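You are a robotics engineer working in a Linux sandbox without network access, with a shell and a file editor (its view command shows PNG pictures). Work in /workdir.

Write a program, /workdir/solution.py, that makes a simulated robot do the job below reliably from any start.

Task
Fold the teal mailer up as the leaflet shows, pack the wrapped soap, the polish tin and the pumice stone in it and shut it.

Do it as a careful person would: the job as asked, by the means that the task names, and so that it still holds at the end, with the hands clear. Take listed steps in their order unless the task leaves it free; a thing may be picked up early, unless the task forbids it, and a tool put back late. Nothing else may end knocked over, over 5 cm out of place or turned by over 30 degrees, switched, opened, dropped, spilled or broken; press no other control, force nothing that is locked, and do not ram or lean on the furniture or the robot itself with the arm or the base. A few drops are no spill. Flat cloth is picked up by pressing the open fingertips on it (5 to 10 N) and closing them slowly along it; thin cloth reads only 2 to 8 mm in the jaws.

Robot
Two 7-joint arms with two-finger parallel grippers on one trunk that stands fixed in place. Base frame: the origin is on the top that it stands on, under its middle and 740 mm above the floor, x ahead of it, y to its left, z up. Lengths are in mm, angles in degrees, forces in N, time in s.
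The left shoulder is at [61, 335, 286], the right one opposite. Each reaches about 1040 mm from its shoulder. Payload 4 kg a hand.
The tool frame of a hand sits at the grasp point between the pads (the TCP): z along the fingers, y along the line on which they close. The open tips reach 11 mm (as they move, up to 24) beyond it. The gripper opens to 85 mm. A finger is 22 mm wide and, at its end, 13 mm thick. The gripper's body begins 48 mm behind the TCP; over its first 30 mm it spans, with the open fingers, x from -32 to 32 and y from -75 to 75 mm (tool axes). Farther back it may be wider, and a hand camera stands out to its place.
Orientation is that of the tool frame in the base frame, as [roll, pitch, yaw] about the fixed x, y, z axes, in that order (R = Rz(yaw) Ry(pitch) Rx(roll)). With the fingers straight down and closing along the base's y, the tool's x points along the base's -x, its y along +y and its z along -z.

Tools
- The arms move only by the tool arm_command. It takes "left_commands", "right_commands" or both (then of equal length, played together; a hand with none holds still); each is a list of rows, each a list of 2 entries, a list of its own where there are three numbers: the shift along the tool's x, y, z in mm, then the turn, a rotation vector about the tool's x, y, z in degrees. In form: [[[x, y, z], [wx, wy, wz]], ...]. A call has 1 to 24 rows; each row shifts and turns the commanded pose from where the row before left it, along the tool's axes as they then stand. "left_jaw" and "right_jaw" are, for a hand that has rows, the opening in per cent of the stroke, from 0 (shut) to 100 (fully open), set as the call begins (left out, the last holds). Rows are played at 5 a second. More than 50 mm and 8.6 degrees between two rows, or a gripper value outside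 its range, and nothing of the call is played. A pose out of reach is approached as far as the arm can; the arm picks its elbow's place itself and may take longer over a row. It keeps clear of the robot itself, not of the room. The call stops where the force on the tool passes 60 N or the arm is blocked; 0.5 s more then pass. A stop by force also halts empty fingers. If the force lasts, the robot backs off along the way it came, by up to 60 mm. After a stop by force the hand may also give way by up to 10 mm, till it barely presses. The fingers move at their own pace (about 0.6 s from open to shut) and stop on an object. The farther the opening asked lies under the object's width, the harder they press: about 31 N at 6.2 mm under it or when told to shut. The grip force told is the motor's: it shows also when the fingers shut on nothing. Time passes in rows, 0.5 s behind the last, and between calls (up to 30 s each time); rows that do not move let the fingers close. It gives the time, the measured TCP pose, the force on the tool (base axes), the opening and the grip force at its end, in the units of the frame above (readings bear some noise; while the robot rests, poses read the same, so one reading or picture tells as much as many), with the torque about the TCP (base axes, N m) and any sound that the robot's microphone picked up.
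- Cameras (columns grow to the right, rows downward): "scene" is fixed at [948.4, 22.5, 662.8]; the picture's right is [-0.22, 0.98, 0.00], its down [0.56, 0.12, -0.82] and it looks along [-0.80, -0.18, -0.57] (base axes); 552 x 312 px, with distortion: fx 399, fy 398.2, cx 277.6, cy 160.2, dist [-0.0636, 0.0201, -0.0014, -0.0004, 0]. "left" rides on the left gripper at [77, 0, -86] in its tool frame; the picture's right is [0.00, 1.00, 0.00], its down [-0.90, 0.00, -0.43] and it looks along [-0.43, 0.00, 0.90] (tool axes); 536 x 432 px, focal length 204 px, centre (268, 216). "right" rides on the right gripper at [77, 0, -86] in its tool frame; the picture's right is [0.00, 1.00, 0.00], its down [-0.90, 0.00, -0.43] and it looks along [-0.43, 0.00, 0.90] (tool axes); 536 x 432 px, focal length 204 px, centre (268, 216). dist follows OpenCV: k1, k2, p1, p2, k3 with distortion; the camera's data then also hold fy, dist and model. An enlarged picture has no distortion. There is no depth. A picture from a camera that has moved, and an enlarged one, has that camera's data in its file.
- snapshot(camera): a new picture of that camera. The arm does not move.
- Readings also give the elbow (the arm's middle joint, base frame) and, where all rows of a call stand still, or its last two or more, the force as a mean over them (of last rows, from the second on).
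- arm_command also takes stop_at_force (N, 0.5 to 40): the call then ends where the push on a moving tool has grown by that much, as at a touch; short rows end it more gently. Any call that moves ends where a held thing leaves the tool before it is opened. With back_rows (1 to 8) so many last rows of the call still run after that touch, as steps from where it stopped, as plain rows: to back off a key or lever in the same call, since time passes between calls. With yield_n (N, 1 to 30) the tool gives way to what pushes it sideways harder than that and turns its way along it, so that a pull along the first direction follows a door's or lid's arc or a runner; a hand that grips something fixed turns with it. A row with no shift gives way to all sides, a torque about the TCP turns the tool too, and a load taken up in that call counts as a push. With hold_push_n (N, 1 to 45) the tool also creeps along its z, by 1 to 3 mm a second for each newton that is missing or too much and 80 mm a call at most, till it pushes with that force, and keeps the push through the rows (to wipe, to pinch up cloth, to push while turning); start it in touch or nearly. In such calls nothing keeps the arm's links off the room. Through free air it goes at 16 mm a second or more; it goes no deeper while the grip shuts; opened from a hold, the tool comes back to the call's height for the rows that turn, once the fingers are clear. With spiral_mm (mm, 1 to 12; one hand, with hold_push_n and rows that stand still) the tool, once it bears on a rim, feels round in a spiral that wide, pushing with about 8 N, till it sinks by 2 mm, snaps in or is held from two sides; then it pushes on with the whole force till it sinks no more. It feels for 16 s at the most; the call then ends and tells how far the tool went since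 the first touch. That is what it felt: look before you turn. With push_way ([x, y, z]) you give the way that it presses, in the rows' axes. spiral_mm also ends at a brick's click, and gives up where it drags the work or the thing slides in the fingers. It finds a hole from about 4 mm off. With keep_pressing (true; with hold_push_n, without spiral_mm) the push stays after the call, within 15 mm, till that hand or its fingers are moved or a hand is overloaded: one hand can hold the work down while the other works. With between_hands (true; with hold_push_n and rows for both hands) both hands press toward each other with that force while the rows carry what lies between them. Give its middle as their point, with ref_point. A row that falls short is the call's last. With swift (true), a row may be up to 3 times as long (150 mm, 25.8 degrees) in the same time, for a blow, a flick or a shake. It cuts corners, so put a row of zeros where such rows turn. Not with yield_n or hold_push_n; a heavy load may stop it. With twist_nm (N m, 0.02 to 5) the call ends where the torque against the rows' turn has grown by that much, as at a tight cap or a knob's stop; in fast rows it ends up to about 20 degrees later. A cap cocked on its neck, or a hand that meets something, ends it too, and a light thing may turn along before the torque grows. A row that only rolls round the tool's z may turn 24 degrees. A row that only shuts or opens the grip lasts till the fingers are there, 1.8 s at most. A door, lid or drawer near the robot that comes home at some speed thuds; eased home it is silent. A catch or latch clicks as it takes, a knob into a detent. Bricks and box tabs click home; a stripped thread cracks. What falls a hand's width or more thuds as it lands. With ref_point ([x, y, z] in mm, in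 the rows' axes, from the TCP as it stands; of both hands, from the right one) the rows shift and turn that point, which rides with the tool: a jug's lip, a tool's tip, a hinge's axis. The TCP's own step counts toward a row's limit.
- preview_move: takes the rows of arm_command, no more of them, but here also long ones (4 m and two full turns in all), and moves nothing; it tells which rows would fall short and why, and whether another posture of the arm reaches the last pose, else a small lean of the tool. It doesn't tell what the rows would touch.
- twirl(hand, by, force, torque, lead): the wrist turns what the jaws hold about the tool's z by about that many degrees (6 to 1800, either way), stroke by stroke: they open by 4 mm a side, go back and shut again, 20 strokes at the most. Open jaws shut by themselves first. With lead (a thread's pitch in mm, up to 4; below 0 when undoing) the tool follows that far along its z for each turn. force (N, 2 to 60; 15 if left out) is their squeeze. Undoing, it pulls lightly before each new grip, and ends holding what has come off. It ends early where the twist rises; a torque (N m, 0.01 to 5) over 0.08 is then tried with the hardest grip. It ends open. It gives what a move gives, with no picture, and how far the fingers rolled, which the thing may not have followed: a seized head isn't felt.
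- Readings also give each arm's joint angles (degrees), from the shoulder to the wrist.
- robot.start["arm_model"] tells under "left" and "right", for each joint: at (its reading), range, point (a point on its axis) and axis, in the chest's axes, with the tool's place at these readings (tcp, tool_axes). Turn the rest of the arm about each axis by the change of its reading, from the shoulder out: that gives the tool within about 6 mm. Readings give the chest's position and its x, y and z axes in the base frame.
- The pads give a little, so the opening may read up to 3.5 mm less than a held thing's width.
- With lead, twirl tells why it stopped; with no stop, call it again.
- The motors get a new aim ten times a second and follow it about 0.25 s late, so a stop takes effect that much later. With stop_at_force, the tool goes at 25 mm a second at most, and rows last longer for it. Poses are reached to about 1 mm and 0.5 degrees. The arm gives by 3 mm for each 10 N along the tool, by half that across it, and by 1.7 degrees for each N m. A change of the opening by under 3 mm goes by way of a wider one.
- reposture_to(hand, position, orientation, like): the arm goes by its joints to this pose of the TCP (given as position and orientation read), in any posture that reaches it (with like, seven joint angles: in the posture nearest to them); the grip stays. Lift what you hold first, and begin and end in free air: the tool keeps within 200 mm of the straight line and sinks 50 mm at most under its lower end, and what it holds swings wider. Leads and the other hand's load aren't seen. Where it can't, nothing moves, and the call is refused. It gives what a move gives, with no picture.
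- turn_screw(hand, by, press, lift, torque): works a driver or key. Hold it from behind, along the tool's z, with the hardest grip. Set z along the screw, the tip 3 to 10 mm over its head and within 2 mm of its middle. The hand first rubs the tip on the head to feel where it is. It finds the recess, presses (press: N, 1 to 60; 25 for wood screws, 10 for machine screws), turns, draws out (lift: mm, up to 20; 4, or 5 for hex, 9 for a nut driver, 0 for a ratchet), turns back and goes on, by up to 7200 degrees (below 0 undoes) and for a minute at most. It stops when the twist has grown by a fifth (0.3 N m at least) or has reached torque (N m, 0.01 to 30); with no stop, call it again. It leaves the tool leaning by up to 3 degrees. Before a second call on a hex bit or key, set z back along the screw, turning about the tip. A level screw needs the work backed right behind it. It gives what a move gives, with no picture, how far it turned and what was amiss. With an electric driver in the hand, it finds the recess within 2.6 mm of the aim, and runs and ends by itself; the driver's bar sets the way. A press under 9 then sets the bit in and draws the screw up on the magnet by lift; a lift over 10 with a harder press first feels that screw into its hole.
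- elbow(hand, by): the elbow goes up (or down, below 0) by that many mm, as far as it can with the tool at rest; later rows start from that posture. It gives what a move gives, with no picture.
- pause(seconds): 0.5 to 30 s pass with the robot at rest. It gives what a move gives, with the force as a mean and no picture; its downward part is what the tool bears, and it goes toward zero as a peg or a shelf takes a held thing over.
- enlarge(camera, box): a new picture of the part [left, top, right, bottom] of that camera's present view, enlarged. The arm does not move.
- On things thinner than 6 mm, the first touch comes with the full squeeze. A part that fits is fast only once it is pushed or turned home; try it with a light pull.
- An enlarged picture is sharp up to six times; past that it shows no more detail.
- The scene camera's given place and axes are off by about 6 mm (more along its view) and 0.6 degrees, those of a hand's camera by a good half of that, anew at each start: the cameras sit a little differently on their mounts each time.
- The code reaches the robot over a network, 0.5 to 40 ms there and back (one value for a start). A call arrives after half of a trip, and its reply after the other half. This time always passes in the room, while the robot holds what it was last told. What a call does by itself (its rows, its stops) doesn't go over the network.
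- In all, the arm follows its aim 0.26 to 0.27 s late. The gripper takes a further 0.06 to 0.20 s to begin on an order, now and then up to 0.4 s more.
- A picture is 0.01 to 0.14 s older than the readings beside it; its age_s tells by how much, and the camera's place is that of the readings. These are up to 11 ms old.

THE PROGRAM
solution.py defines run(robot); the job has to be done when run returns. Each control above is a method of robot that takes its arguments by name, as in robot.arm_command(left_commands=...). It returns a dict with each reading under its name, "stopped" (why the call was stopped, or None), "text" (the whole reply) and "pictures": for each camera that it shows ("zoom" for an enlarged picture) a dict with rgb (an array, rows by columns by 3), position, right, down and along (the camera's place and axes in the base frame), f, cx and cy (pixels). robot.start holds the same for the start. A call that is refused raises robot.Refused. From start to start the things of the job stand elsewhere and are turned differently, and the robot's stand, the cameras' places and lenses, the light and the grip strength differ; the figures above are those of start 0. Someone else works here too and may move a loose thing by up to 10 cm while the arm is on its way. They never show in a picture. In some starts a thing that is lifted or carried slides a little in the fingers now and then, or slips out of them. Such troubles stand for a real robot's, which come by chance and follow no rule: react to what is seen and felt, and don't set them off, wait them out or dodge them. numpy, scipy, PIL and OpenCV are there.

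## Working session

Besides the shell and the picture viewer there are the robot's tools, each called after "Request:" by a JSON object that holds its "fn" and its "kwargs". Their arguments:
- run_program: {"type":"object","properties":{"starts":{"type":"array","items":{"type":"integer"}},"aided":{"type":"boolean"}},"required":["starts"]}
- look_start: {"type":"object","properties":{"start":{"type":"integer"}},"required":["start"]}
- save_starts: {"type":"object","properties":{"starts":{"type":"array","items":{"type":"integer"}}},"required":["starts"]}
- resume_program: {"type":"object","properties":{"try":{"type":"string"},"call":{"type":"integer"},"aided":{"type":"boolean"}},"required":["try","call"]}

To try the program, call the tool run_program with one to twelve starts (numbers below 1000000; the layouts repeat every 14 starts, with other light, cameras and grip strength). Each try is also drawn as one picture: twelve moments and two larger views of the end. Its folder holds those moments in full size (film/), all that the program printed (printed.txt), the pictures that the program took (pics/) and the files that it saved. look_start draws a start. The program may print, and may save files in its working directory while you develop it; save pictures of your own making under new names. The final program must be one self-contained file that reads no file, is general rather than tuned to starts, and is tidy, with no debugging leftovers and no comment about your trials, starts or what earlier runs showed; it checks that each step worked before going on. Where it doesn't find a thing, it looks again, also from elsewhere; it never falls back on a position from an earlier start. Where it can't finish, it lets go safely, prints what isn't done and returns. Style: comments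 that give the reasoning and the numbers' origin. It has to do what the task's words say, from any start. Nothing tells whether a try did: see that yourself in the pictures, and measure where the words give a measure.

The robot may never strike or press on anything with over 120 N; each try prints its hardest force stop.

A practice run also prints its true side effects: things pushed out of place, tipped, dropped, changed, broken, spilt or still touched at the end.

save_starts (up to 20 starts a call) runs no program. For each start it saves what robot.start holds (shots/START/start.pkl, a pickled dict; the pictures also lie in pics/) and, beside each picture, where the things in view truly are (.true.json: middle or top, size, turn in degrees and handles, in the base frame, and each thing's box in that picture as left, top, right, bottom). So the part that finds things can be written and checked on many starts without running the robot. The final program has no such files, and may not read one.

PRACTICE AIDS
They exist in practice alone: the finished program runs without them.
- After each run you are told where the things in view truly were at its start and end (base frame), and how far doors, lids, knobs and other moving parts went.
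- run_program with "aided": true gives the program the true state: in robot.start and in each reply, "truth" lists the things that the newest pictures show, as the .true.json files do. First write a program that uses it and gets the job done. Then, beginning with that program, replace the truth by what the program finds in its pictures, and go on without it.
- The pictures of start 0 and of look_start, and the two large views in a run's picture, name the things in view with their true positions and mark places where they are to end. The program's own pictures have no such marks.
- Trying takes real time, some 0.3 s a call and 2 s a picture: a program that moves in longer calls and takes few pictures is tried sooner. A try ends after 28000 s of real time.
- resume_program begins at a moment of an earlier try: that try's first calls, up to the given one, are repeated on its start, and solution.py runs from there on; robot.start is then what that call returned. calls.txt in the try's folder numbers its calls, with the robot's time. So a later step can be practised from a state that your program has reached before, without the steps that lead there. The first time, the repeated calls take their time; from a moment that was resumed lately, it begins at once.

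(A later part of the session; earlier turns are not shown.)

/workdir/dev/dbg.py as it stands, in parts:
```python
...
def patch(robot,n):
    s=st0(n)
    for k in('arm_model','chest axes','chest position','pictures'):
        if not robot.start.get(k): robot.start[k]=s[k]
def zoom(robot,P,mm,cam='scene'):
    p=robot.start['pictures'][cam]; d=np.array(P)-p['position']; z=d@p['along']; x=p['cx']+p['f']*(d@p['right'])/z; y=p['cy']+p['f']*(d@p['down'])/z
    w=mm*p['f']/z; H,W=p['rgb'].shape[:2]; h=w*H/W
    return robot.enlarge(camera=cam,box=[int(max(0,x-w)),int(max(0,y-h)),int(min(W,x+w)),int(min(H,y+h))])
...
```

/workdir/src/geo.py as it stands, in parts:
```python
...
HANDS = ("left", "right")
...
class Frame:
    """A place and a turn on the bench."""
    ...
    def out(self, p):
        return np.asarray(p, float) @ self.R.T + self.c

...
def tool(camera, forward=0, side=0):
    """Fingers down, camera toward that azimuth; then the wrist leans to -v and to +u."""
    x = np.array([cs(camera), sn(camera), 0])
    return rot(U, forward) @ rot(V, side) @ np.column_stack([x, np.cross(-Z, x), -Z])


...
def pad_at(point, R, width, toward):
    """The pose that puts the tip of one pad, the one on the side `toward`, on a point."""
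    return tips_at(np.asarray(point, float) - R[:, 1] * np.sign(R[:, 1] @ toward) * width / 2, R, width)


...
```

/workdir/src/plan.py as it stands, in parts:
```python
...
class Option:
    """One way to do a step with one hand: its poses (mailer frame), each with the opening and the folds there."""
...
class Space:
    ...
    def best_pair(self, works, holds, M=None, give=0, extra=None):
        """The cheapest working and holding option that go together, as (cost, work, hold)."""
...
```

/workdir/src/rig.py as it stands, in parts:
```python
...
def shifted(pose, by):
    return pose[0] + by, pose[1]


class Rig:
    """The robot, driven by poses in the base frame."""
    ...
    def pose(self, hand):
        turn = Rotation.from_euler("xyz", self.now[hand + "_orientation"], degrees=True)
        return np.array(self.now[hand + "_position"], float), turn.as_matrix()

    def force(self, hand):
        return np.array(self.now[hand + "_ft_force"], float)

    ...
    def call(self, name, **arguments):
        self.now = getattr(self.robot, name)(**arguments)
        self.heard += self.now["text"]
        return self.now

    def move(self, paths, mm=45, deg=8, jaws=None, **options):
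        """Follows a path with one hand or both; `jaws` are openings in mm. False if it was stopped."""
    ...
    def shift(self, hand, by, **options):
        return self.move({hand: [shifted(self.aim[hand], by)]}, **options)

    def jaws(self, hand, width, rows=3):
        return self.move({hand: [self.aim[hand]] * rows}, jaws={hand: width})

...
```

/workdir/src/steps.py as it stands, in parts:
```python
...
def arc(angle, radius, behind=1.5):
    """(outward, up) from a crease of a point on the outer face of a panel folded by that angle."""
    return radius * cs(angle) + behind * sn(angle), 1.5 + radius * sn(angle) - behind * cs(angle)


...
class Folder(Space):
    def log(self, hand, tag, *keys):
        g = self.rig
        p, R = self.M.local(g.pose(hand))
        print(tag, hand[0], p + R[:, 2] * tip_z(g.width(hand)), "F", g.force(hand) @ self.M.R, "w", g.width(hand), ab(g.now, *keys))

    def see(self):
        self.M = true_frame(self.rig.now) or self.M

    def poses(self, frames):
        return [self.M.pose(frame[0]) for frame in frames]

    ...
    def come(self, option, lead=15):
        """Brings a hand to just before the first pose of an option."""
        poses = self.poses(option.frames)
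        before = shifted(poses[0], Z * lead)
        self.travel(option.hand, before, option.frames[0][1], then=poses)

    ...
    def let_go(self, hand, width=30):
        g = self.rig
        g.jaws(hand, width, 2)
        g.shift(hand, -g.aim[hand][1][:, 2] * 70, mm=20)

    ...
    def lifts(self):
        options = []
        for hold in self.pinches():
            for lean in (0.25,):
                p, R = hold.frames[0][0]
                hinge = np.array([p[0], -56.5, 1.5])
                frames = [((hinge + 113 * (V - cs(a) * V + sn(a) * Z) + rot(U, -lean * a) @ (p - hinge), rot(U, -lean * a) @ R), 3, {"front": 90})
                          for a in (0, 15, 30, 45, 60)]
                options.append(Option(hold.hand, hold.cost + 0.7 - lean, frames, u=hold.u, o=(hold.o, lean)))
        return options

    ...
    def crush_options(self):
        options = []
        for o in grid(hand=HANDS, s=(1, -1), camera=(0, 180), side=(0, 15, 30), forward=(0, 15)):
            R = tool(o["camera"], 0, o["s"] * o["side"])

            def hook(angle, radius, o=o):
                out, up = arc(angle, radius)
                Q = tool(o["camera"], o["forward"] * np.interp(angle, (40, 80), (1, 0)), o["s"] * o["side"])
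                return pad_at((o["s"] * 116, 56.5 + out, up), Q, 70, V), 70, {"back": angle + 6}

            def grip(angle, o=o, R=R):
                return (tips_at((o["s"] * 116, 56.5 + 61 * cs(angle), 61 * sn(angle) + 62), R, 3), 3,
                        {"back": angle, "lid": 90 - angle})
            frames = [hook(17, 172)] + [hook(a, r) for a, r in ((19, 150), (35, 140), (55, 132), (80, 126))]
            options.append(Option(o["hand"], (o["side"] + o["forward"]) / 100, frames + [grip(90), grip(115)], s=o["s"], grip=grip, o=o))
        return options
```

Request:
{"fn": "run_program", "kwargs": {"starts": [3], "aided": true}}

```text
start 3: the program ran to its end; ended at 108 s after 49 calls; force stops 0; side effects: none; picture: runs/030_start3/film.png
truly, at the start (base frame, mm): teal mailer middle [266.0, -64.0, 2.0], turned 79.0 degrees; wrapped soap middle [292.0, 239.0, 9.0], turned -12.0 degrees; teal mailer inside top [263.0, -63.0, 3.0], turned 79.0 degrees; polish tin middle [206.0, 323.0, 9.0], turned -16.0 degrees; pumice stone middle [157.0, 201.0, 9.0], turned 19.0 degrees; teal mailer right front ear middle [375.0, 42.0, 2.0], turned to -0.0 degrees (shut 90.0, open 0.0); teal mailer front wall middle [352.0, -81.0, 2.0], turned to -0.0 degrees (shut 90.0, open 0.0); teal mailer right outer wall middle [292.0, 67.0, 2.0], turned to 0.0 degrees (shut 90.0, open 0.0); teal mailer right wall top middle [299.0, 100.0, 2.0], turned to 0.0 degrees (shut 90.0, open 0.0); teal mailer right inner wall middle [306.0, 133.0, 2.0], turned to 0.0 degrees (shut 90.0, open 0.0); teal mailer right back ear middle [207.0, 75.0, 2.0], turned to 0.0 degrees (shut 90.0, open 0.0); teal mailer back wall middle [181.0, -47.0, 2.0], turned to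 -0.0 degrees (shut 90.0, open 0.0); teal mailer left front ear middle [326.0, -203.0, 2.0], turned to -0.0 degrees (shut 90.0, open 0.0); terminal cap middle [295.0, 395.0, 13.0], turned 90.0 degrees; teal mailer left outer wall middle [240.0, -196.0, 2.0], turned to -0.0 degrees (shut 90.0, open 0.0); terminal cap middle [295.0, 450.0, 13.0], turned 90.0 degrees
truly, at the end (base frame, mm): teal mailer middle [344.0, -62.0, 11.0], turned 90.0 degrees; wrapped soap middle [292.0, 239.0, 9.0], turned -12.0 degrees; teal mailer inside top [339.0, -62.0, 12.0], turned 90.0 degrees; polish tin middle [206.0, 323.0, 9.0], turned -16.0 degrees; pumice stone middle [157.0, 201.0, 9.0], turned 19.0 degrees; teal mailer front wall middle [397.0, -62.0, 50.0], turned to 85.0 degrees (shut 90.0, open 0.0); teal mailer left front ear middle [403.0, -187.0, 50.0], turned to -12.9 degrees (shut 90.0, open 0.0); teal mailer back wall middle [257.0, -62.0, 2.0], turned to 9.6 degrees (shut 90.0, open 0.0); teal mailer left outer wall middle [344.0, -196.0, 11.0], turned to 0.6 degrees (shut 90.0, open 0.0); teal mailer right back ear middle [259.0, 62.0, 2.0], turned to 0.4 degrees (shut 90.0, open 0.0); teal mailer lid middle [172.0, -62.0, 2.0], turned to -0.2 degrees (shut 90.0, open 0.0); teal mailer left wall top middle [343.0, -230.0, 12.0], turned to -0.0 degrees (shut 90.0, open 0.0); teal mailer right lid wing middle [171.0, 52.0, 2.0], turned to 0.7 degrees (shut 90.0, open 0.0); teal mailer right outer wall middle [344.0, 72.0, 11.0], turned to 0.6 degrees (shut 90.0, open 0.0); teal mailer left inner wall middle [343.0, -264.0, 12.0], turned to -0.0 degrees (shut 90.0, open 0.0); teal mailer left back ear middle [259.0, -187.0, 2.0], turned to 0.2 degrees (shut 90.0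, open 0.0)
truly, parts that move: teal mailer right front ear turns from 90 (shut) to 0 (open) degrees: -0 at the start, -27.9 to -0 on the way, -12.9 at the end; teal mailer front wall turns from 90 (shut) to 0 (open) degrees: -0 at the start, -0 to 147 on the way, 85 at the end; teal mailer right outer wall turns from 90 (shut) to 0 (open) degrees: 0 at the start, 0 to 1.4 on the way, 0.6 at the end; teal mailer right wall top turns from 90 (shut) to 0 (open) degrees: 0 at the start, 0 to 0 on the way, -0 at the end; teal mailer right inner wall turns from 90 (shut) to 0 (open) degrees: 0 at the start, 0 to 0 on the way, -0 at the end; teal mailer right back ear turns from 90 (shut) to 0 (open) degrees: 0 at the start, 0 to 0.4 on the way, 0.4 at the end; teal mailer back wall turns from 90 (shut) to 0 (open) degrees: -0 at the start, -0.1 to 59.2 on the way, 9.6 at the end; teal mailer left front ear turns from 90 (shut) to 0 (open) degrees: -0 at the start, -27.9 to -0 on the way, -12.9 at the end
: -90, 'forward': 0, 'side': 30}
press l [20.1 23.   3.9] F [ 4.4  5.8 41.3] w 0.1 M=[266.0, -64.0, 2.0],79.0,0 
bite -2.0 7.9 r [-70.1 -92.7   2.7] F [-1.2 -5.2 -1. ] w 49.7 M=[267.0, -64.0, 2.0],79.0,0 
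bite 1.0 2.8 r [-69.9 -92.    2.8] F [ -2.  -10.4  -0.4] w 50.6 M=[266.0, -64.0, 2.0],79.0,0 
bite 2.4 2.2 r [-70.  -91.8   2.9] F [ -2.8 -10.9  -0.2] w 50.6 M=[266.0, -64.0, 2.0],79.0,0 
bite 3.5 0.5 r [-70.4 -91.2   3.2] F [ -1.  -12.6  -1.2] w 50.8 M=[266.0, -64.0, 2.0],79.0,0 
38 r [-70.5 -79.6  38.3] F [-2.2 -9.8  1.5] w 50.6 M=[266.0, -64.0, 2.0],78.0,0 fw=35.9
{'front': 6} r [-71.1 -95.8   8.2] F [-0.1  0.4 -0.4] w 48.5 M=[266.0, -64.0, 2.0],78.0,0 fw=12.8
{'front': 70} r [-69.5 -53.3  52.3] F [-0.  -4.7  1.2] w 49.4 M=[266.0, -64.0, 2.0],78.0,0 fw=67.4
{'front': 160} r [-69.   -1.   33.9] F [-3.7 -9.6 10.8] w 51.3 M=[266.0, -64.0, 2.0],78.0,0 fw=144.9
held r [-69.    0.5  33.6] F [-2.3 -8.1  9.7] w 51.3 M=[266.0, -64.0, 2.0],78.0,0 fw=147.0
{'front': 80} r [-69.4 -43.5  54.9] F [0.7 0.3 0.1] w 48.2 M=[266.0, -64.0, 2.0],78.0,0 fw=87.3
done r [-68.9 -43.3 105.3] F [-0.2 -0.   0.1] w 48.2 M=[266.0, -64.0, 2.0],78.0,0 fw=87.2
0.91 ({'hand': 'right', 'u': -60, 'camera': 0, 'side': 0}, 0.25) {'hand': 'left', 'u': 50, 'camera': 90, 'forward': -15, 'side': 0}
pinch r [-61.2 -57.2  20.7] F [-0.7  0.1  1.2] w 2.7 M=[267.0, -64.0, 2.0],78.0,0 fw=89.7
carried r [-60.6 -56.4  20.6] F [-0.1 -0.   1.2] w 2.7 M=[345.0, -63.0, 2.0],90.0,0 fw=89.9
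press l [50.5 86.6  5.1] F [ 5.3 -0.3 29. ] w 0.1 M=[345.0, -63.0, 2.0],90.0,0 
{'front': 90} r [-62.  -51.4  48.1] F [-4.1 -2.6 -1.5] w 3.4 M=[344.0, -63.0, 15.0],90.0,14 fw=79.9 bw=13.8 l=0.3
{'front': 90} r [-61.8 -39.3  75.7] F [-2.2 -1.1 -3.1] w 3.4 M=[338.0, -63.0, 29.0],90.0,29 fw=68.4 bw=28.8 l=0.5
{'front': 90} r [-61.6 -20.9  99.3] F [-4.  -1.2 -1.4] w 2.7 M=[329.0, -63.0, 41.0],90.0,44 fw=57.4 bw=43.4 l=0.6
{'front': 90} r [-61.3   4.5 117.5] F [-3.  -2.3 -1.8] w 3.0 M=[317.0, -63.0, 51.0],90.0,60 fw=45.7 bw=59.1 l=0.6
B l [50.4 86.7  5.2] F [ 6.2  0.6 30.1] w 0.1 M=[317.0, -63.0, 51.0],90.0,60 
{'front': 90} r [-61.3 -38.8  78. ] F [-3.5 -0.2  0.5] w 2.7 M=[338.0, -63.0, 30.0],90.0,30 fw=67.0 bw=30.2 l=0.6
{'front': 90} r [-61.  -57.1  20.5] F [-2.  -2.4  1.9] w 2.7 M=[346.0, -63.0, 2.0],90.0,0 fw=90.0 bw=-0.0 l=0.6
B l [51.3 86.9 58.6] F [-0.5 -0.3  0.2] w 0.1 M=[345.0, -62.0, 2.0],90.0,0 fw=89.9 bw=8.8 l=-0.3
A r [-60.7 -56.2  21.2] F [0.6 0.  0.4] w 40.0 M=[344.0, -62.0, 11.0],90.0,9 fw=85.0 bw=9.6 l=-0.2
```

```bash
cd /workdir && tail -22 runs/030_start3/calls.txt | tr '\n' ';'; python3 - <<'E'
s=open('src/steps.py').read()
s=s.replace('for a in (0, 15, 30, 45, 60)]','for a in (0, 15, 30, 45, 60, 75)]')
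s=s.replace('[hook(17, 172)] + [hook(a, r) for a, r in ((19, 150), (35, 140), (55, 132), (80, 126))]','[hook(26, 166)] + [hook(a, r) for a, r in ((28, 145), (40, 138), (60, 130), (80, 126))]')
open('src/steps.py','w').write(s)
E
cat > dev/t10.py <<'E'
def run(robot):
    patch(robot,3); g=Rig(robot); f=Folder(g); f.M=Frame(345,-63,90); f.folds={'front':87}
    A,B='right','left'
    lift=[o for o in f.lifts() if o.o[0]==dict(hand='right',u=-60,camera=0,side=0)][0]
    g.aim[A]=f.M.pose(lift.frames[0][0])
    f.run(A,lift.frames[1:],mm=12,parts=2,keys=['fw','bw','l']); g.call('pause',seconds=3); f.log(B,'B')
    g.shift(B,Z*15,mm=8); f.log(A,'A','fw','bw','l')
    f.run(A,lift.frames[-2:-4:-1],mm=12,keys=['fw','bw','l'])
    g.shift(B,Z*130)
    f.M=Frame(355,-63,90)
    f.run(A,lift.frames[-4::-1],mm=12,keys=['fw','bw','l']); f.see()
    f.folds['back']=36
    hold=Option(A,0,lift.frames[:1],o=0)
    c,w,_=f.best_pair([o for o in f.crush_options() if o.hand==B],[hold],give=10); print(c,w.o)
    k='rlw' if w.s>0 else 'llw'
    f.come(w,50); f.run(B,w.frames[:2],mm=15,keys=['bw','l',k])
    f.run(B,w.frames[2:5],mm=10,parts=3,keys=['bw','l',k])
    g.move({B:f.poses([w.grip(88)])},mm=8,jaws={B:0}); f.log(B,'grip','bw','l',k)
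    f.run(B,[w.grip(100),w.grip(118)],keys=['bw','l',k])
    f.let_go(A); g.shift(A,f.M.R@(0,-60,40)); f.log(B,'alone','fw','bw','l',k)
    for a in (130,140,146,150): f.run(B,[w.grip(a)],keys=['bw','l',k,'rbe'])
    zoom(robot,f.M.out((0,50,50)),300)
    g.call('pause',seconds=8); f.log(B,'held','bw','l',k)
    f.run(B,[w.grip(a) for a in (135,120,105,90)],mm=8,keys=['bw','l',k,'rbe'])
    g.jaws(B,85); g.shift(B,Z*100); f.log(B,'free','fw','bw','l',k,'rbe'); zoom(robot,f.M.out((0,50,50)),300)
E
./mk dev/t10.py
```

```text
28 70.2 s preview_move;29 75.3 s arm_command;30 76.7 s arm_command;31 78.4 s arm_command;32 80.9 s arm_command;33 81.0 s preview_move;34 84.7 s arm_command;35 85.5 s arm_command;36 87.2 s arm_command;37 88.0 s arm_command;38 88.7 s arm_command;39 90.2 s arm_command;40 91.7 s arm_command;41 93.0 s arm_command;42 94.4 s arm_command;43 99.9 s pause;44 102.0 s arm_command;45 104.0 s arm_command;46 105.1 s arm_command;47 106.6 s arm_command;48 108.2 s arm_command;49 108.2 s enlarge;built
```

Request:
{"fn": "resume_program", "kwargs": {"try": "runs/030_start3", "call": 38, "aided": true}}

```text
start 3: the program ran to its end; ended at 144 s after 30 calls; force stops 0; side effects: none; picture: runs/031_start3/film.png
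truly, at the start (base frame, mm): teal mailer middle [266.0, -64.0, 2.0], turned 79.0 degrees; wrapped soap middle [292.0, 239.0, 9.0], turned -12.0 degrees; teal mailer inside top [263.0, -63.0, 3.0], turned 79.0 degrees; polish tin middle [206.0, 323.0, 9.0], turned -16.0 degrees; pumice stone middle [157.0, 201.0, 9.0], turned 19.0 degrees; teal mailer right front ear middle [375.0, 42.0, 2.0], turned to -0.0 degrees (shut 90.0, open 0.0); teal mailer front wall middle [352.0, -81.0, 2.0], turned to -0.0 degrees (shut 90.0, open 0.0); teal mailer right outer wall middle [292.0, 67.0, 2.0], turned to 0.0 degrees (shut 90.0, open 0.0); teal mailer right wall top middle [299.0, 100.0, 2.0], turned to 0.0 degrees (shut 90.0, open 0.0); teal mailer right inner wall middle [306.0, 133.0, 2.0], turned to 0.0 degrees (shut 90.0, open 0.0); teal mailer right back ear middle [207.0, 75.0, 2.0], turned to 0.0 degrees (shut 90.0, open 0.0); teal mailer back wall middle [181.0, -47.0, 2.0], turned to -0.0 degrees (shut 90.0, open 0.0); teal mailer left front ear middle [326.0, -203.0, 2.0], turned to -0.0 degrees (shut 90.0, open 0.0); terminal cap middle [295.0, 395.0, 13.0], turned 90.0 degrees; teal mailer left outer wall middle [240.0, -196.0, 2.0], turned to -0.0 degrees (shut 90.0, open 0.0); terminal cap middle [295.0, 450.0, 13.0], turned 90.0 degrees
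truly, at the end (base frame, mm): teal mailer middle [367.0, -67.0, 2.0], turned 81.0 degrees; wrapped soap middle [292.0, 239.0, 9.0], turned -12.0 degrees; teal mailer inside top [363.0, -67.0, 3.0], turned 81.0 degrees; polish tin middle [206.0, 323.0, 9.0], turned -16.0 degrees; pumice stone middle [157.0, 201.0, 9.0], turned 19.0 degrees; teal mailer front wall middle [430.0, -77.0, 31.0], turned to 75.6 degrees (shut 90.0, open 0.0); teal mailer right lid wing middle [264.0, 64.0, 98.0], turned to -0.9 degrees (shut 90.0, open 0.0); teal mailer tuck flap middle [197.0, -41.0, 162.0], turned to 0.2 degrees (shut 90.0, open 0.0); teal mailer lid middle [247.0, -49.0, 98.0], turned to -9.1 degrees (shut 90.0, open 0.0); teal mailer left outer wall middle [347.0, -200.0, 2.0], turned to 0.0 degrees (shut 90.0, open 0.0); teal mailer right front ear middle [454.0, 45.0, 28.0], turned to -12.7 degrees (shut 90.0, open 0.0); teal mailer right back ear middle [315.0, 67.0, 27.0], turned to -1.4 degrees (shut 90.0, open 0.0); teal mailer back wall middle [296.0, -56.0, 28.0], turned to 60.5 degrees (shut 90.0, open 0.0); teal mailer left wall top middle [342.0, -233.0, 2.0], turned to 0.0 degrees (shut 90.0, open 0.0); teal mailer left back ear middle [278.0, -180.0, 27.0], turned to 0.3 degrees (shut 90.0, open 0.0); teal mailer left inner wall middle [337.0, -266.0, 2.0], turned to 0.0 degrees (shut 90.0, open 0.0)
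truly, parts that move: teal mailer right front ear turns from 90 (shut) to 0 (open) degrees: -0 at the start, -27.9 to -0 on the way, -12.7 at the end; teal mailer front wall turns from 90 (shut) to 0 (open) degrees: -0 at the start, -0 to 146.9 on the way, 75.6 at the end; teal mailer right outer wall turns from 90 (shut) to 0 (open) degrees: 0 at the start, 0 to 2.5 on the way, 0.1 at the end; teal mailer right wall top turns from 90 (shut) to 0 (open) degrees: 0 at the start, 0 to 0 on the way, 0 at the end; teal mailer right inner wall turns from 90 (shut) to 0 (open) degrees: 0 at the start, 0 to 0 on the way, -0 at the end; teal mailer right back ear turns from 90 (shut) to 0 (open) degrees: 0 at the start, -2.3 to 0.5 on the way, -1.4 at the end; teal mailer back wall turns from 90 (shut) to 0 (open) degrees: -0 at the start, -0.1 to 106.1 on the way, 60.5 at the end; teal mailer left front ear turns from 90 (shut) to 0 (open) degrees: -0 at the start, -27.9 to -0 on the way, -12.7 at the end
{'front': 90} r [-62.4 -20.   99. ] F [-0.1 -3.6 -0.9] w 2.9 M=[329.0, -64.0, 41.0],89.0,44 fw=57.9 bw=43.1 l=0.5
{'front': 90} r [-62.   32.1 128.3] F [-2.6 -2.6  0.1] w 3.0 M=[304.0, -64.0, 56.0],89.0,73 fw=36.0 bw=73.1 l=0.5
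B l [50.5 86.9  5. ] F [ 6.6  1.7 29.7] w 0.0 M=[304.0, -64.0, 56.0],89.0,73 
A r [-60.8  32.4 128.4] F [ 1.1 -0.5 -0.9] w 3.0 M=[298.0, -62.0, 58.0],89.0,67 fw=42.1 bw=62.9 l=4.0
{'front': 90} r [-59.8 -19.6 101. ] F [ 0.5  0.3 -0.7] w 3.0 M=[327.0, -62.0, 43.0],90.0,43 fw=57.8 bw=41.2 l=1.9
{'front': 90} r [-61.6 -56.7  20. ] F [ 1.5 -0.3  2. ] w 3.0 M=[355.0, -63.0, 2.0],90.0,1 fw=91.4 bw=32.5 l=0.2
0.7899999999999999 {'hand': 'left', 's': 1, 'camera': 0, 'side': 15, 'forward': 15}
{'back': 34} l [119.3 154.9  60.6] F [1.8 5.9 2.4] w 71.9 M=[359.0, -64.0, 2.0],89.0,0 bw=30.9 l=-0.2 rlw=-0.6
{'back': 46} l [118.9 136.2  82.5] F [4.5 9.4 6.9] w 73.2 M=[361.0, -64.0, 2.0],89.0,0 bw=40.6 l=-0.0 rlw=0.6
{'back': 66} l [115.9  88.6 109.9] F [-0.1  1.2  0. ] w 70.9 M=[355.0, -63.0, 2.0],89.0,2 bw=61.1 l=4.2 rlw=2.2
{'back': 86} l [115.9  44.5 126. ] F [0.1 1.3 1.7] w 71.2 M=[356.0, -63.0, 3.0],89.0,4 bw=73.0 l=6.2 rlw=2.9
grip l [115.6  59.2 123. ] F [ 0.1  2.  -0.1] w 2.6 M=[357.0, -63.0, 6.0],89.0,6 bw=78.2 l=5.8 rlw=-0.9
{'back': 118, 'lid': -28} l [118.1  30.9 114.8] F [3.1 5.3 2. ] w 3.2 M=[362.0, -62.0, 2.0],86.0,2 bw=97.3 l=-6.9 rlw=-3.3
alone l [115.4  26.9 117.7] F [-0.4  0.5  3.5] w 3.2 M=[378.0, -71.0, -1.0],83.0,10 fw=75.9 bw=75.3 l=4.7 rlw=-7.0
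{'back': 130, 'lid': -40} l [114.7  17.7 113.6] F [ 0.7  2.  12.6] w 3.2 M=[387.0, -69.0, 4.0],86.0,1 bw=89.5 l=0.9 rlw=-3.5 rbe=0.5
{'back': 140, 'lid': -50} l [114.3   7.8 112.7] F [ 1.1  2.9 23.7] w 2.6 M=[387.0, -69.0, 5.0],86.0,2 bw=99.1 l=-8.6 rlw=-3.3 rbe=0.4
{'back': 146, 'lid': -56} l [114.4   1.1 109.5] F [ 1.6  0.1 27.4] w 2.6 M=[387.0, -69.0, 5.0],86.0,2 bw=106.1 l=-16.0 rlw=-3.6 rbe=-0.2
{'back': 150, 'lid': -60} l [113.8  -3.8 106.2] F [ 0.7 -3.  27.2] w 3.3 M=[387.0, -69.0, 5.0],86.0,2 bw=None l=-23.3 rlw=-4.0 rbe=-0.9
held l [114.2  -4.8 105.3] F [ 1.1 -4.  24.3] w 3.3 M=[387.0, -69.0, 6.0],86.0,2 bw=None l=-25.4 rlw=-4.5
{'back': 90, 'lid': 0} l [116.6  56.4 122.4] F [ 0.2 -1.   0.5] w 3.0 M=[348.0, -65.0, 6.0],88.0,11 bw=81.9 l=-3.1 rlw=-2.5 rbe=-1.5
free l [120.8  58.6 235.4] F [ 0.  -0.8 -0.6] w 85.2 M=[367.0, -67.0, 2.0],81.0,0 fw=75.6 bw=60.5 l=-9.1 rlw=-0.9 rbe=-1.4
```

```bash
cd /workdir && tail -32 runs/031_start3/calls.txt | tr '\n' ';'; ls runs/031_start3 runs/031_start3/pics
```

```text
37 88.0 s arm_command;38 88.8 s arm_command;39 91.2 s arm_command;40 93.0 s arm_command;41 96.5 s pause;42 97.5 s arm_command;43 99.2 s arm_command;44 100.3 s arm_command;45 102.9 s arm_command;46 103.4 s preview_move;47 109.5 s arm_command;48 112.8 s arm_command;49 113.5 s arm_command;50 115.3 s arm_command;51 116.6 s arm_command;52 118.2 s arm_command;53 119.7 s arm_command;54 120.7 s arm_command;55 123.0 s arm_command;56 124.1 s arm_command;57 125.5 s arm_command;58 126.4 s arm_command;59 127.7 s arm_command;60 128.9 s arm_command;61 129.8 s arm_command;62 130.8 s arm_command;63 130.8 s enlarge;64 139.3 s pause;65 141.4 s arm_command;66 143.2 s arm_command;67 144.3 s arm_command;68 144.3 s enlarge;runs/031_start3:
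calls.txt
film
film.png
pics
printed.txt
solution.py

runs/031_start3/pics:
083_zoom.json
083_zoom.png
089_zoom.json
089_zoom.png
```

View /workdir/runs/031_start3/film.png

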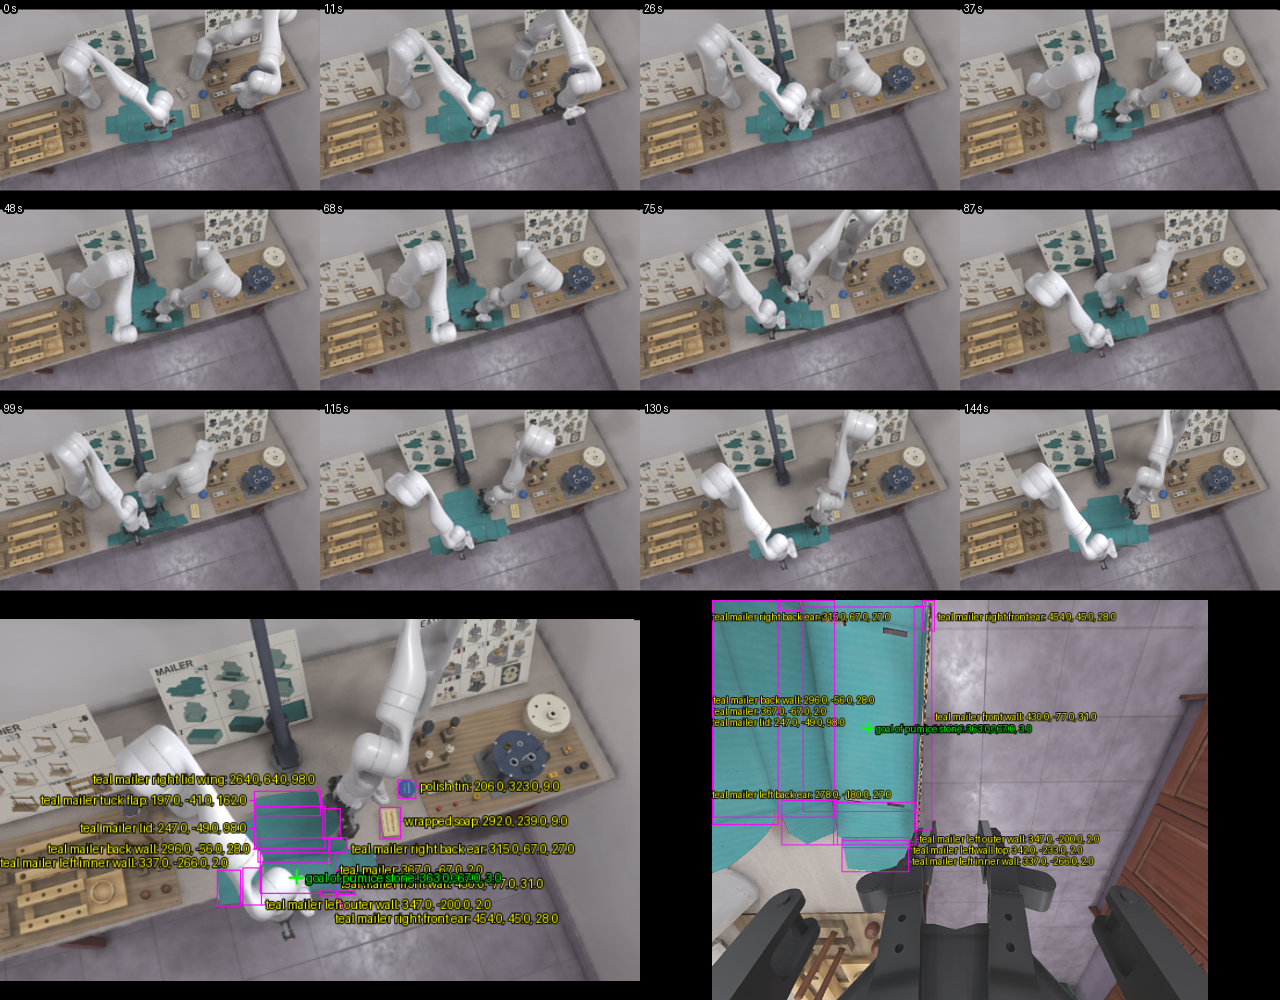

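```bash
cd /workdir && python3 - <<'E'
s=open('src/steps.py').read()
a=s.index('            def hook(angle, radius, o=o):'); b=s.index('            def grip(')
s=s[:a]+'''            def hook(angle, behind=0, o=o):
                out, up = arc(angle, 156)
                Q = tool(o["camera"], o["forward"] * np.interp(angle, (40, 80), (1, 0)), o["s"] * o["side"])
                return pad_at((o["s"] * 116, 56.5 + out + behind, up - np.interp(angle, (30, 90), (22, 34))), Q, 60, V), 60, {"back": angle}

'''+s[b:]
s=s.replace('frames = [hook(26, 166)] + [hook(a, r) for a, r in ((28, 145), (40, 138), (60, 130), (80, 126))]','frames = [hook(31, 18)] + [hook(a) for a in (33, 45, 60, 80)]')
open('src/steps.py','w').write(s)
E
cat > dev/t10.py <<'E'
def run(robot):
    patch(robot,3); g=Rig(robot); f=Folder(g); f.M=Frame(355,-63,90); f.folds={'front':87,'back':33}
    A,B='right','left'
    w=[o for o in f.crush_options() if o.o==dict(hand='left',s=1,camera=0,side=15,forward=0)][0]
    k='rlw'
    f.come(w,50); f.run(B,w.frames[:2],mm=15,keys=['bw','l',k])
    f.run(B,w.frames[2:5],mm=10,parts=3,keys=['bw','l',k])
    g.move({B:f.poses([w.grip(84)]*2)},mm=8,jaws={B:0}); f.log(B,'grip','bw','l',k)
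    d=f.M.R@(0,55,0); g.move({h:[shifted(g.aim[h],d)] for h in HANDS},mm=12); f.M.c+=d; f.log(B,'back','bw','l',k)
    f.run(B,[w.grip(90)],keys=['bw','l',k])
    dz=0
    for i in range(8):
        m=20-g.force(B)[2]
        if m<3: break
        g.shift(B,-Z*m*.28); dz-=m*.28; f.log(B,f'press {dz:.1f}','bw','l',k)
    G=lambda a:(shifted(w.grip(a)[0],Z*dz),0,a)
    f.run(B,[G(100),G(110),G(120)],keys=['bw','l',k],parts=3)
    f.let_go(A); g.shift(A,f.M.R@(0,-60,40)); f.log(B,'alone','fw','bw','l',k)
    for a in (130,140,146,150): f.run(B,[G(a)],keys=['bw','l',k,'rbe'])
    g.call('pause',seconds=8); f.log(B,'held','bw','l',k)
    f.run(B,[G(a) for a in (135,120,105)]+[w.grip(90)],mm=8,keys=['bw','l',k,'rbe'],parts=2)
    g.jaws(B,85); g.shift(B,Z*100); f.log(B,'free','fw','bw','l',k,'rbe'); zoom(robot,f.M.out((0,50,50)),300)
E
./mk dev/t10.py
```

```text
built
```

Request:
{"fn": "resume_program", "kwargs": {"try": "runs/031_start3", "call": 45, "aided": true}}

```text
start 3: the program ran to its end; ended at 151 s after 30 calls; force stops 0; side effects: none; picture: runs/032_start3/film.png
truly, at the start (base frame, mm): teal mailer middle [266.0, -64.0, 2.0], turned 79.0 degrees; wrapped soap middle [292.0, 239.0, 9.0], turned -12.0 degrees; teal mailer inside top [263.0, -63.0, 3.0], turned 79.0 degrees; polish tin middle [206.0, 323.0, 9.0], turned -16.0 degrees; pumice stone middle [157.0, 201.0, 9.0], turned 19.0 degrees; teal mailer right front ear middle [375.0, 42.0, 2.0], turned to -0.0 degrees (shut 90.0, open 0.0); teal mailer front wall middle [352.0, -81.0, 2.0], turned to -0.0 degrees (shut 90.0, open 0.0); teal mailer right outer wall middle [292.0, 67.0, 2.0], turned to 0.0 degrees (shut 90.0, open 0.0); teal mailer right wall top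 middle [299.0, 100.0, 2.0], turned to 0.0 degrees (shut 90.0, open 0.0); teal mailer right inner wall middle [306.0, 133.0, 2.0], turned to 0.0 degrees (shut 90.0, open 0.0); teal mailer right back ear middle [207.0, 75.0, 2.0], turned to 0.0 degrees (shut 90.0, open 0.0); teal mailer back wall middle [181.0, -47.0, 2.0], turned to -0.0 degrees (shut 90.0, open 0.0); teal mailer left front ear middle [326.0, -203.0, 2.0], turned to -0.0 degrees (shut 90.0, open 0.0); terminal cap middle [295.0, 395.0, 13.0], turned 90.0 degrees; teal mailer left outer wall middle [240.0, -196.0, 2.0], turned to -0.0 degrees (shut 90.0, open 0.0); terminal cap middle [295.0, 450.0, 13.0], turned 90.0 degrees
truly, at the end (base frame, mm): teal mailer middle [294.0, -60.0, 2.0], turned 85.0 degrees; wrapped soap middle [292.0, 239.0, 9.0], turned -12.0 degrees; teal mailer inside top [290.0, -59.0, 3.0], turned 85.0 degrees; polish tin middle [206.0, 323.0, 9.0], turned -16.0 degrees; pumice stone middle [157.0, 201.0, 9.0], turned 19.0 degrees; teal mailer right lid wing middle [213.0, 63.0, 109.0], turned to 1.5 degrees (shut 90.0, open 0.0); teal mailer front wall middle [358.0, -66.0, 31.0], turned to 75.7 degrees (shut 90.0, open 0.0); teal mailer tuck flap middle [158.0, -47.0, 177.0], turned to 0.2 degrees (shut 90.0, open 0.0); teal mailer left front ear middle [351.0, -190.0, 28.0], turned to -12.7 degrees (shut 90.0, open 0.0); teal mailer lid middle [202.0, -51.0, 108.0], turned to -26.8 degrees (shut 90.0, open 0.0); teal mailer left outer wall middle [282.0, -193.0, 2.0], turned to 0.1 degrees (shut 90.0, open 0.0); teal mailer right back ear middle [240.0, 70.0, 30.0], turned to -15.4 degrees (shut 90.0, open 0.0); teal mailer right front ear middle [375.0, 58.0, 28.0],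 turned to -12.7 degrees (shut 90.0, open 0.0); teal mailer back wall middle [235.0, -54.0, 32.0], turned to 83.9 degrees (shut 90.0, open 0.0); teal mailer left wall top middle [278.0, -227.0, 2.0], turned to 0.1 degrees (shut 90.0, open 0.0); teal mailer left lid wing middle [191.0, -165.0, 109.0], turned to 0.1 degrees (shut 90.0, open 0.0)
truly, parts that move: teal mailer right front ear turns from 90 (shut) to 0 (open) degrees: -0 at the start, -12.7 to -0 on the way, -12.7 at the end; teal mailer front wall turns from 90 (shut) to 0 (open) degrees: -0 at the start, -0 to 95.7 on the way, 75.7 at the end; teal mailer right outer wall turns from 90 (shut) to 0 (open) degrees: 0 at the start, 0 to 1.2 on the way, 0 at the end; teal mailer right wall top turns from 90 (shut) to 0 (open) degrees: 0 at the start, 0 to 0 on the way, -0 at the end; teal mailer right inner wall turns from 90 (shut) to 0 (open) degrees: 0 at the start, 0 to 0 on the way, -0 at the end; teal mailer right back ear turns from 90 (shut) to 0 (open) degrees: 0 at the start, -33.5 to 0.5 on the way, -15.4 at the end; teal mailer back wall turns from 90 (shut) to 0 (open) degrees: -0 at the start, -0 to 126.2 on the way, 83.9 at the end; teal mailer left front ear turns from 90 (shut) to 0 (open) degrees: -0 at the start, -12.7 to -0 on the way, -12.7 at the end
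{'back': 33} l [117.8 158.7  63.2] F [1.1 3.2 0.6] w 60.9 M=[356.0, -63.0, 2.0],89.0,0 bw=31.3 l=-0.2 rlw=-0.3
{'back': 45} l [115.7 138.   86.6] F [0.7 0.2 0. ] w 60.9 M=[355.0, -63.0, 2.0],90.0,1 bw=43.1 l=0.8 rlw=0.0
{'back': 60} l [116.3 105.6 108.9] F [0.4 1.6 0.2] w 60.9 M=[356.0, -63.0, 2.0],89.0,2 bw=55.5 l=3.0 rlw=1.1
{'back': 80} l [117.2  54.7 123.2] F [0.1 1.  1.2] w 60.9 M=[356.0, -63.0, 3.0],89.0,3 bw=71.7 l=6.0 rlw=2.9
grip l [116.4  62.3 122.9] F [-0.2  0.3  0.8] w 3.1 M=[356.0, -63.0, 5.0],89.0,6 bw=76.7 l=7.0 rlw=-1.0
back l [116.8  62.3 122.2] F [-1.2  0.6  0.6] w 3.1 M=[301.0, -63.0, 6.0],89.0,4 bw=77.6 l=7.6 rlw=-1.3
{'back': 90, 'lid': 0} l [116.7  57.  122.3] F [-0.7  2.1  1.7] w 3.1 M=[302.0, -63.0, 6.0],88.0,4 bw=81.0 l=4.9 rlw=-1.4
press -5.1 l [116.7  57.  117.2] F [0.5 2.7 1.4] w 3.1 M=[302.0, -63.0, 3.0],88.0,2 bw=83.8 l=4.4 rlw=-1.4
press -10.3 l [116.8  56.8 114. ] F [0.2 2.1 5.3] w 3.1 M=[301.0, -63.0, 2.0],88.0,0 bw=85.7 l=4.3 rlw=-1.4
press -14.4 l [116.5  56.6 114. ] F [ 4.2  3.1 17.6] w 3.1 M=[301.0, -63.0, 2.0],88.0,0 bw=85.8 l=4.3 rlw=-1.3
100 l [116.4  44.2 113.8] F [ 3.5  2.7 18.6] w 3.1 M=[301.0, -63.0, 2.0],88.0,0 bw=97.0 l=-6.3 rlw=-1.3
110 l [116.2  33.9 111.4] F [ 1.4  1.7 18.2] w 3.1 M=[301.0, -63.0, 2.0],88.0,0 bw=106.5 l=-15.5 rlw=-1.4
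120 l [115.5  22.9 106.5] F [ 0.9 -0.4 15.8] w 3.1 M=[301.0, -63.0, 2.0],88.0,0 bw=118.9 l=-28.6 rlw=-1.9
alone l [115.6  22.  105.6] F [ 0.3 -0.8 14.5] w 3.1 M=[301.0, -63.0, 2.0],88.0,0 fw=76.1 bw=120.1 l=-30.1 rlw=-2.3
130 l [115.3  13.2  99.3] F [ 0.3 -2.4 12.4] w 3.1 M=[301.0, -63.0, 2.0],88.0,0 bw=None l=-40.6 rlw=-2.3 rbe=-0.1
140 l [115.2   6.5  93.2] F [ 1.4 -0.5 17.6] w 3.1 M=[301.0, -63.0, 2.0],88.0,0 bw=None l=-48.6 rlw=-2.2 rbe=-3.7
146 l [114.8   3.6  90.3] F [ 2.9  1.7 20.7] w 3.1 M=[301.0, -63.0, 2.0],88.0,0 bw=None l=-51.4 rlw=-1.9 rbe=-9.6
150 l [114.8   1.6  87.8] F [ 2.4  2.1 23.2] w 3.1 M=[301.0, -63.0, 2.0],88.0,0 bw=None l=-54.5 rlw=-1.8 rbe=-17.3
held l [114.9   0.   83.5] F [ 0.9 -0.7 13.8] w 3.0 M=[301.0, -63.0, 2.0],88.0,0 bw=None l=-59.7 rlw=-2.2
120 l [116.3  22.9 102.2] F [-1.  -1.9  4.5] w 3.0 M=[296.0, -62.0, 2.0],88.0,0 bw=126.2 l=-36.9 rlw=-2.0 rbe=-15.4
{'back': 90, 'lid': 0} l [116.2  56.7 123.3] F [0.6 0.7 0. ] w 3.0 M=[278.0, -60.0, 9.0],92.0,7 bw=106.6 l=-24.4 rlw=1.6 rbe=-15.4
free l [120.   57.7 237.8] F [ 0.5  0.6 -0.2] w 85.0 M=[294.0, -60.0, 2.0],85.0,0 fw=75.7 bw=83.9 l=-26.8 rlw=1.5 rbe=-15.4
```

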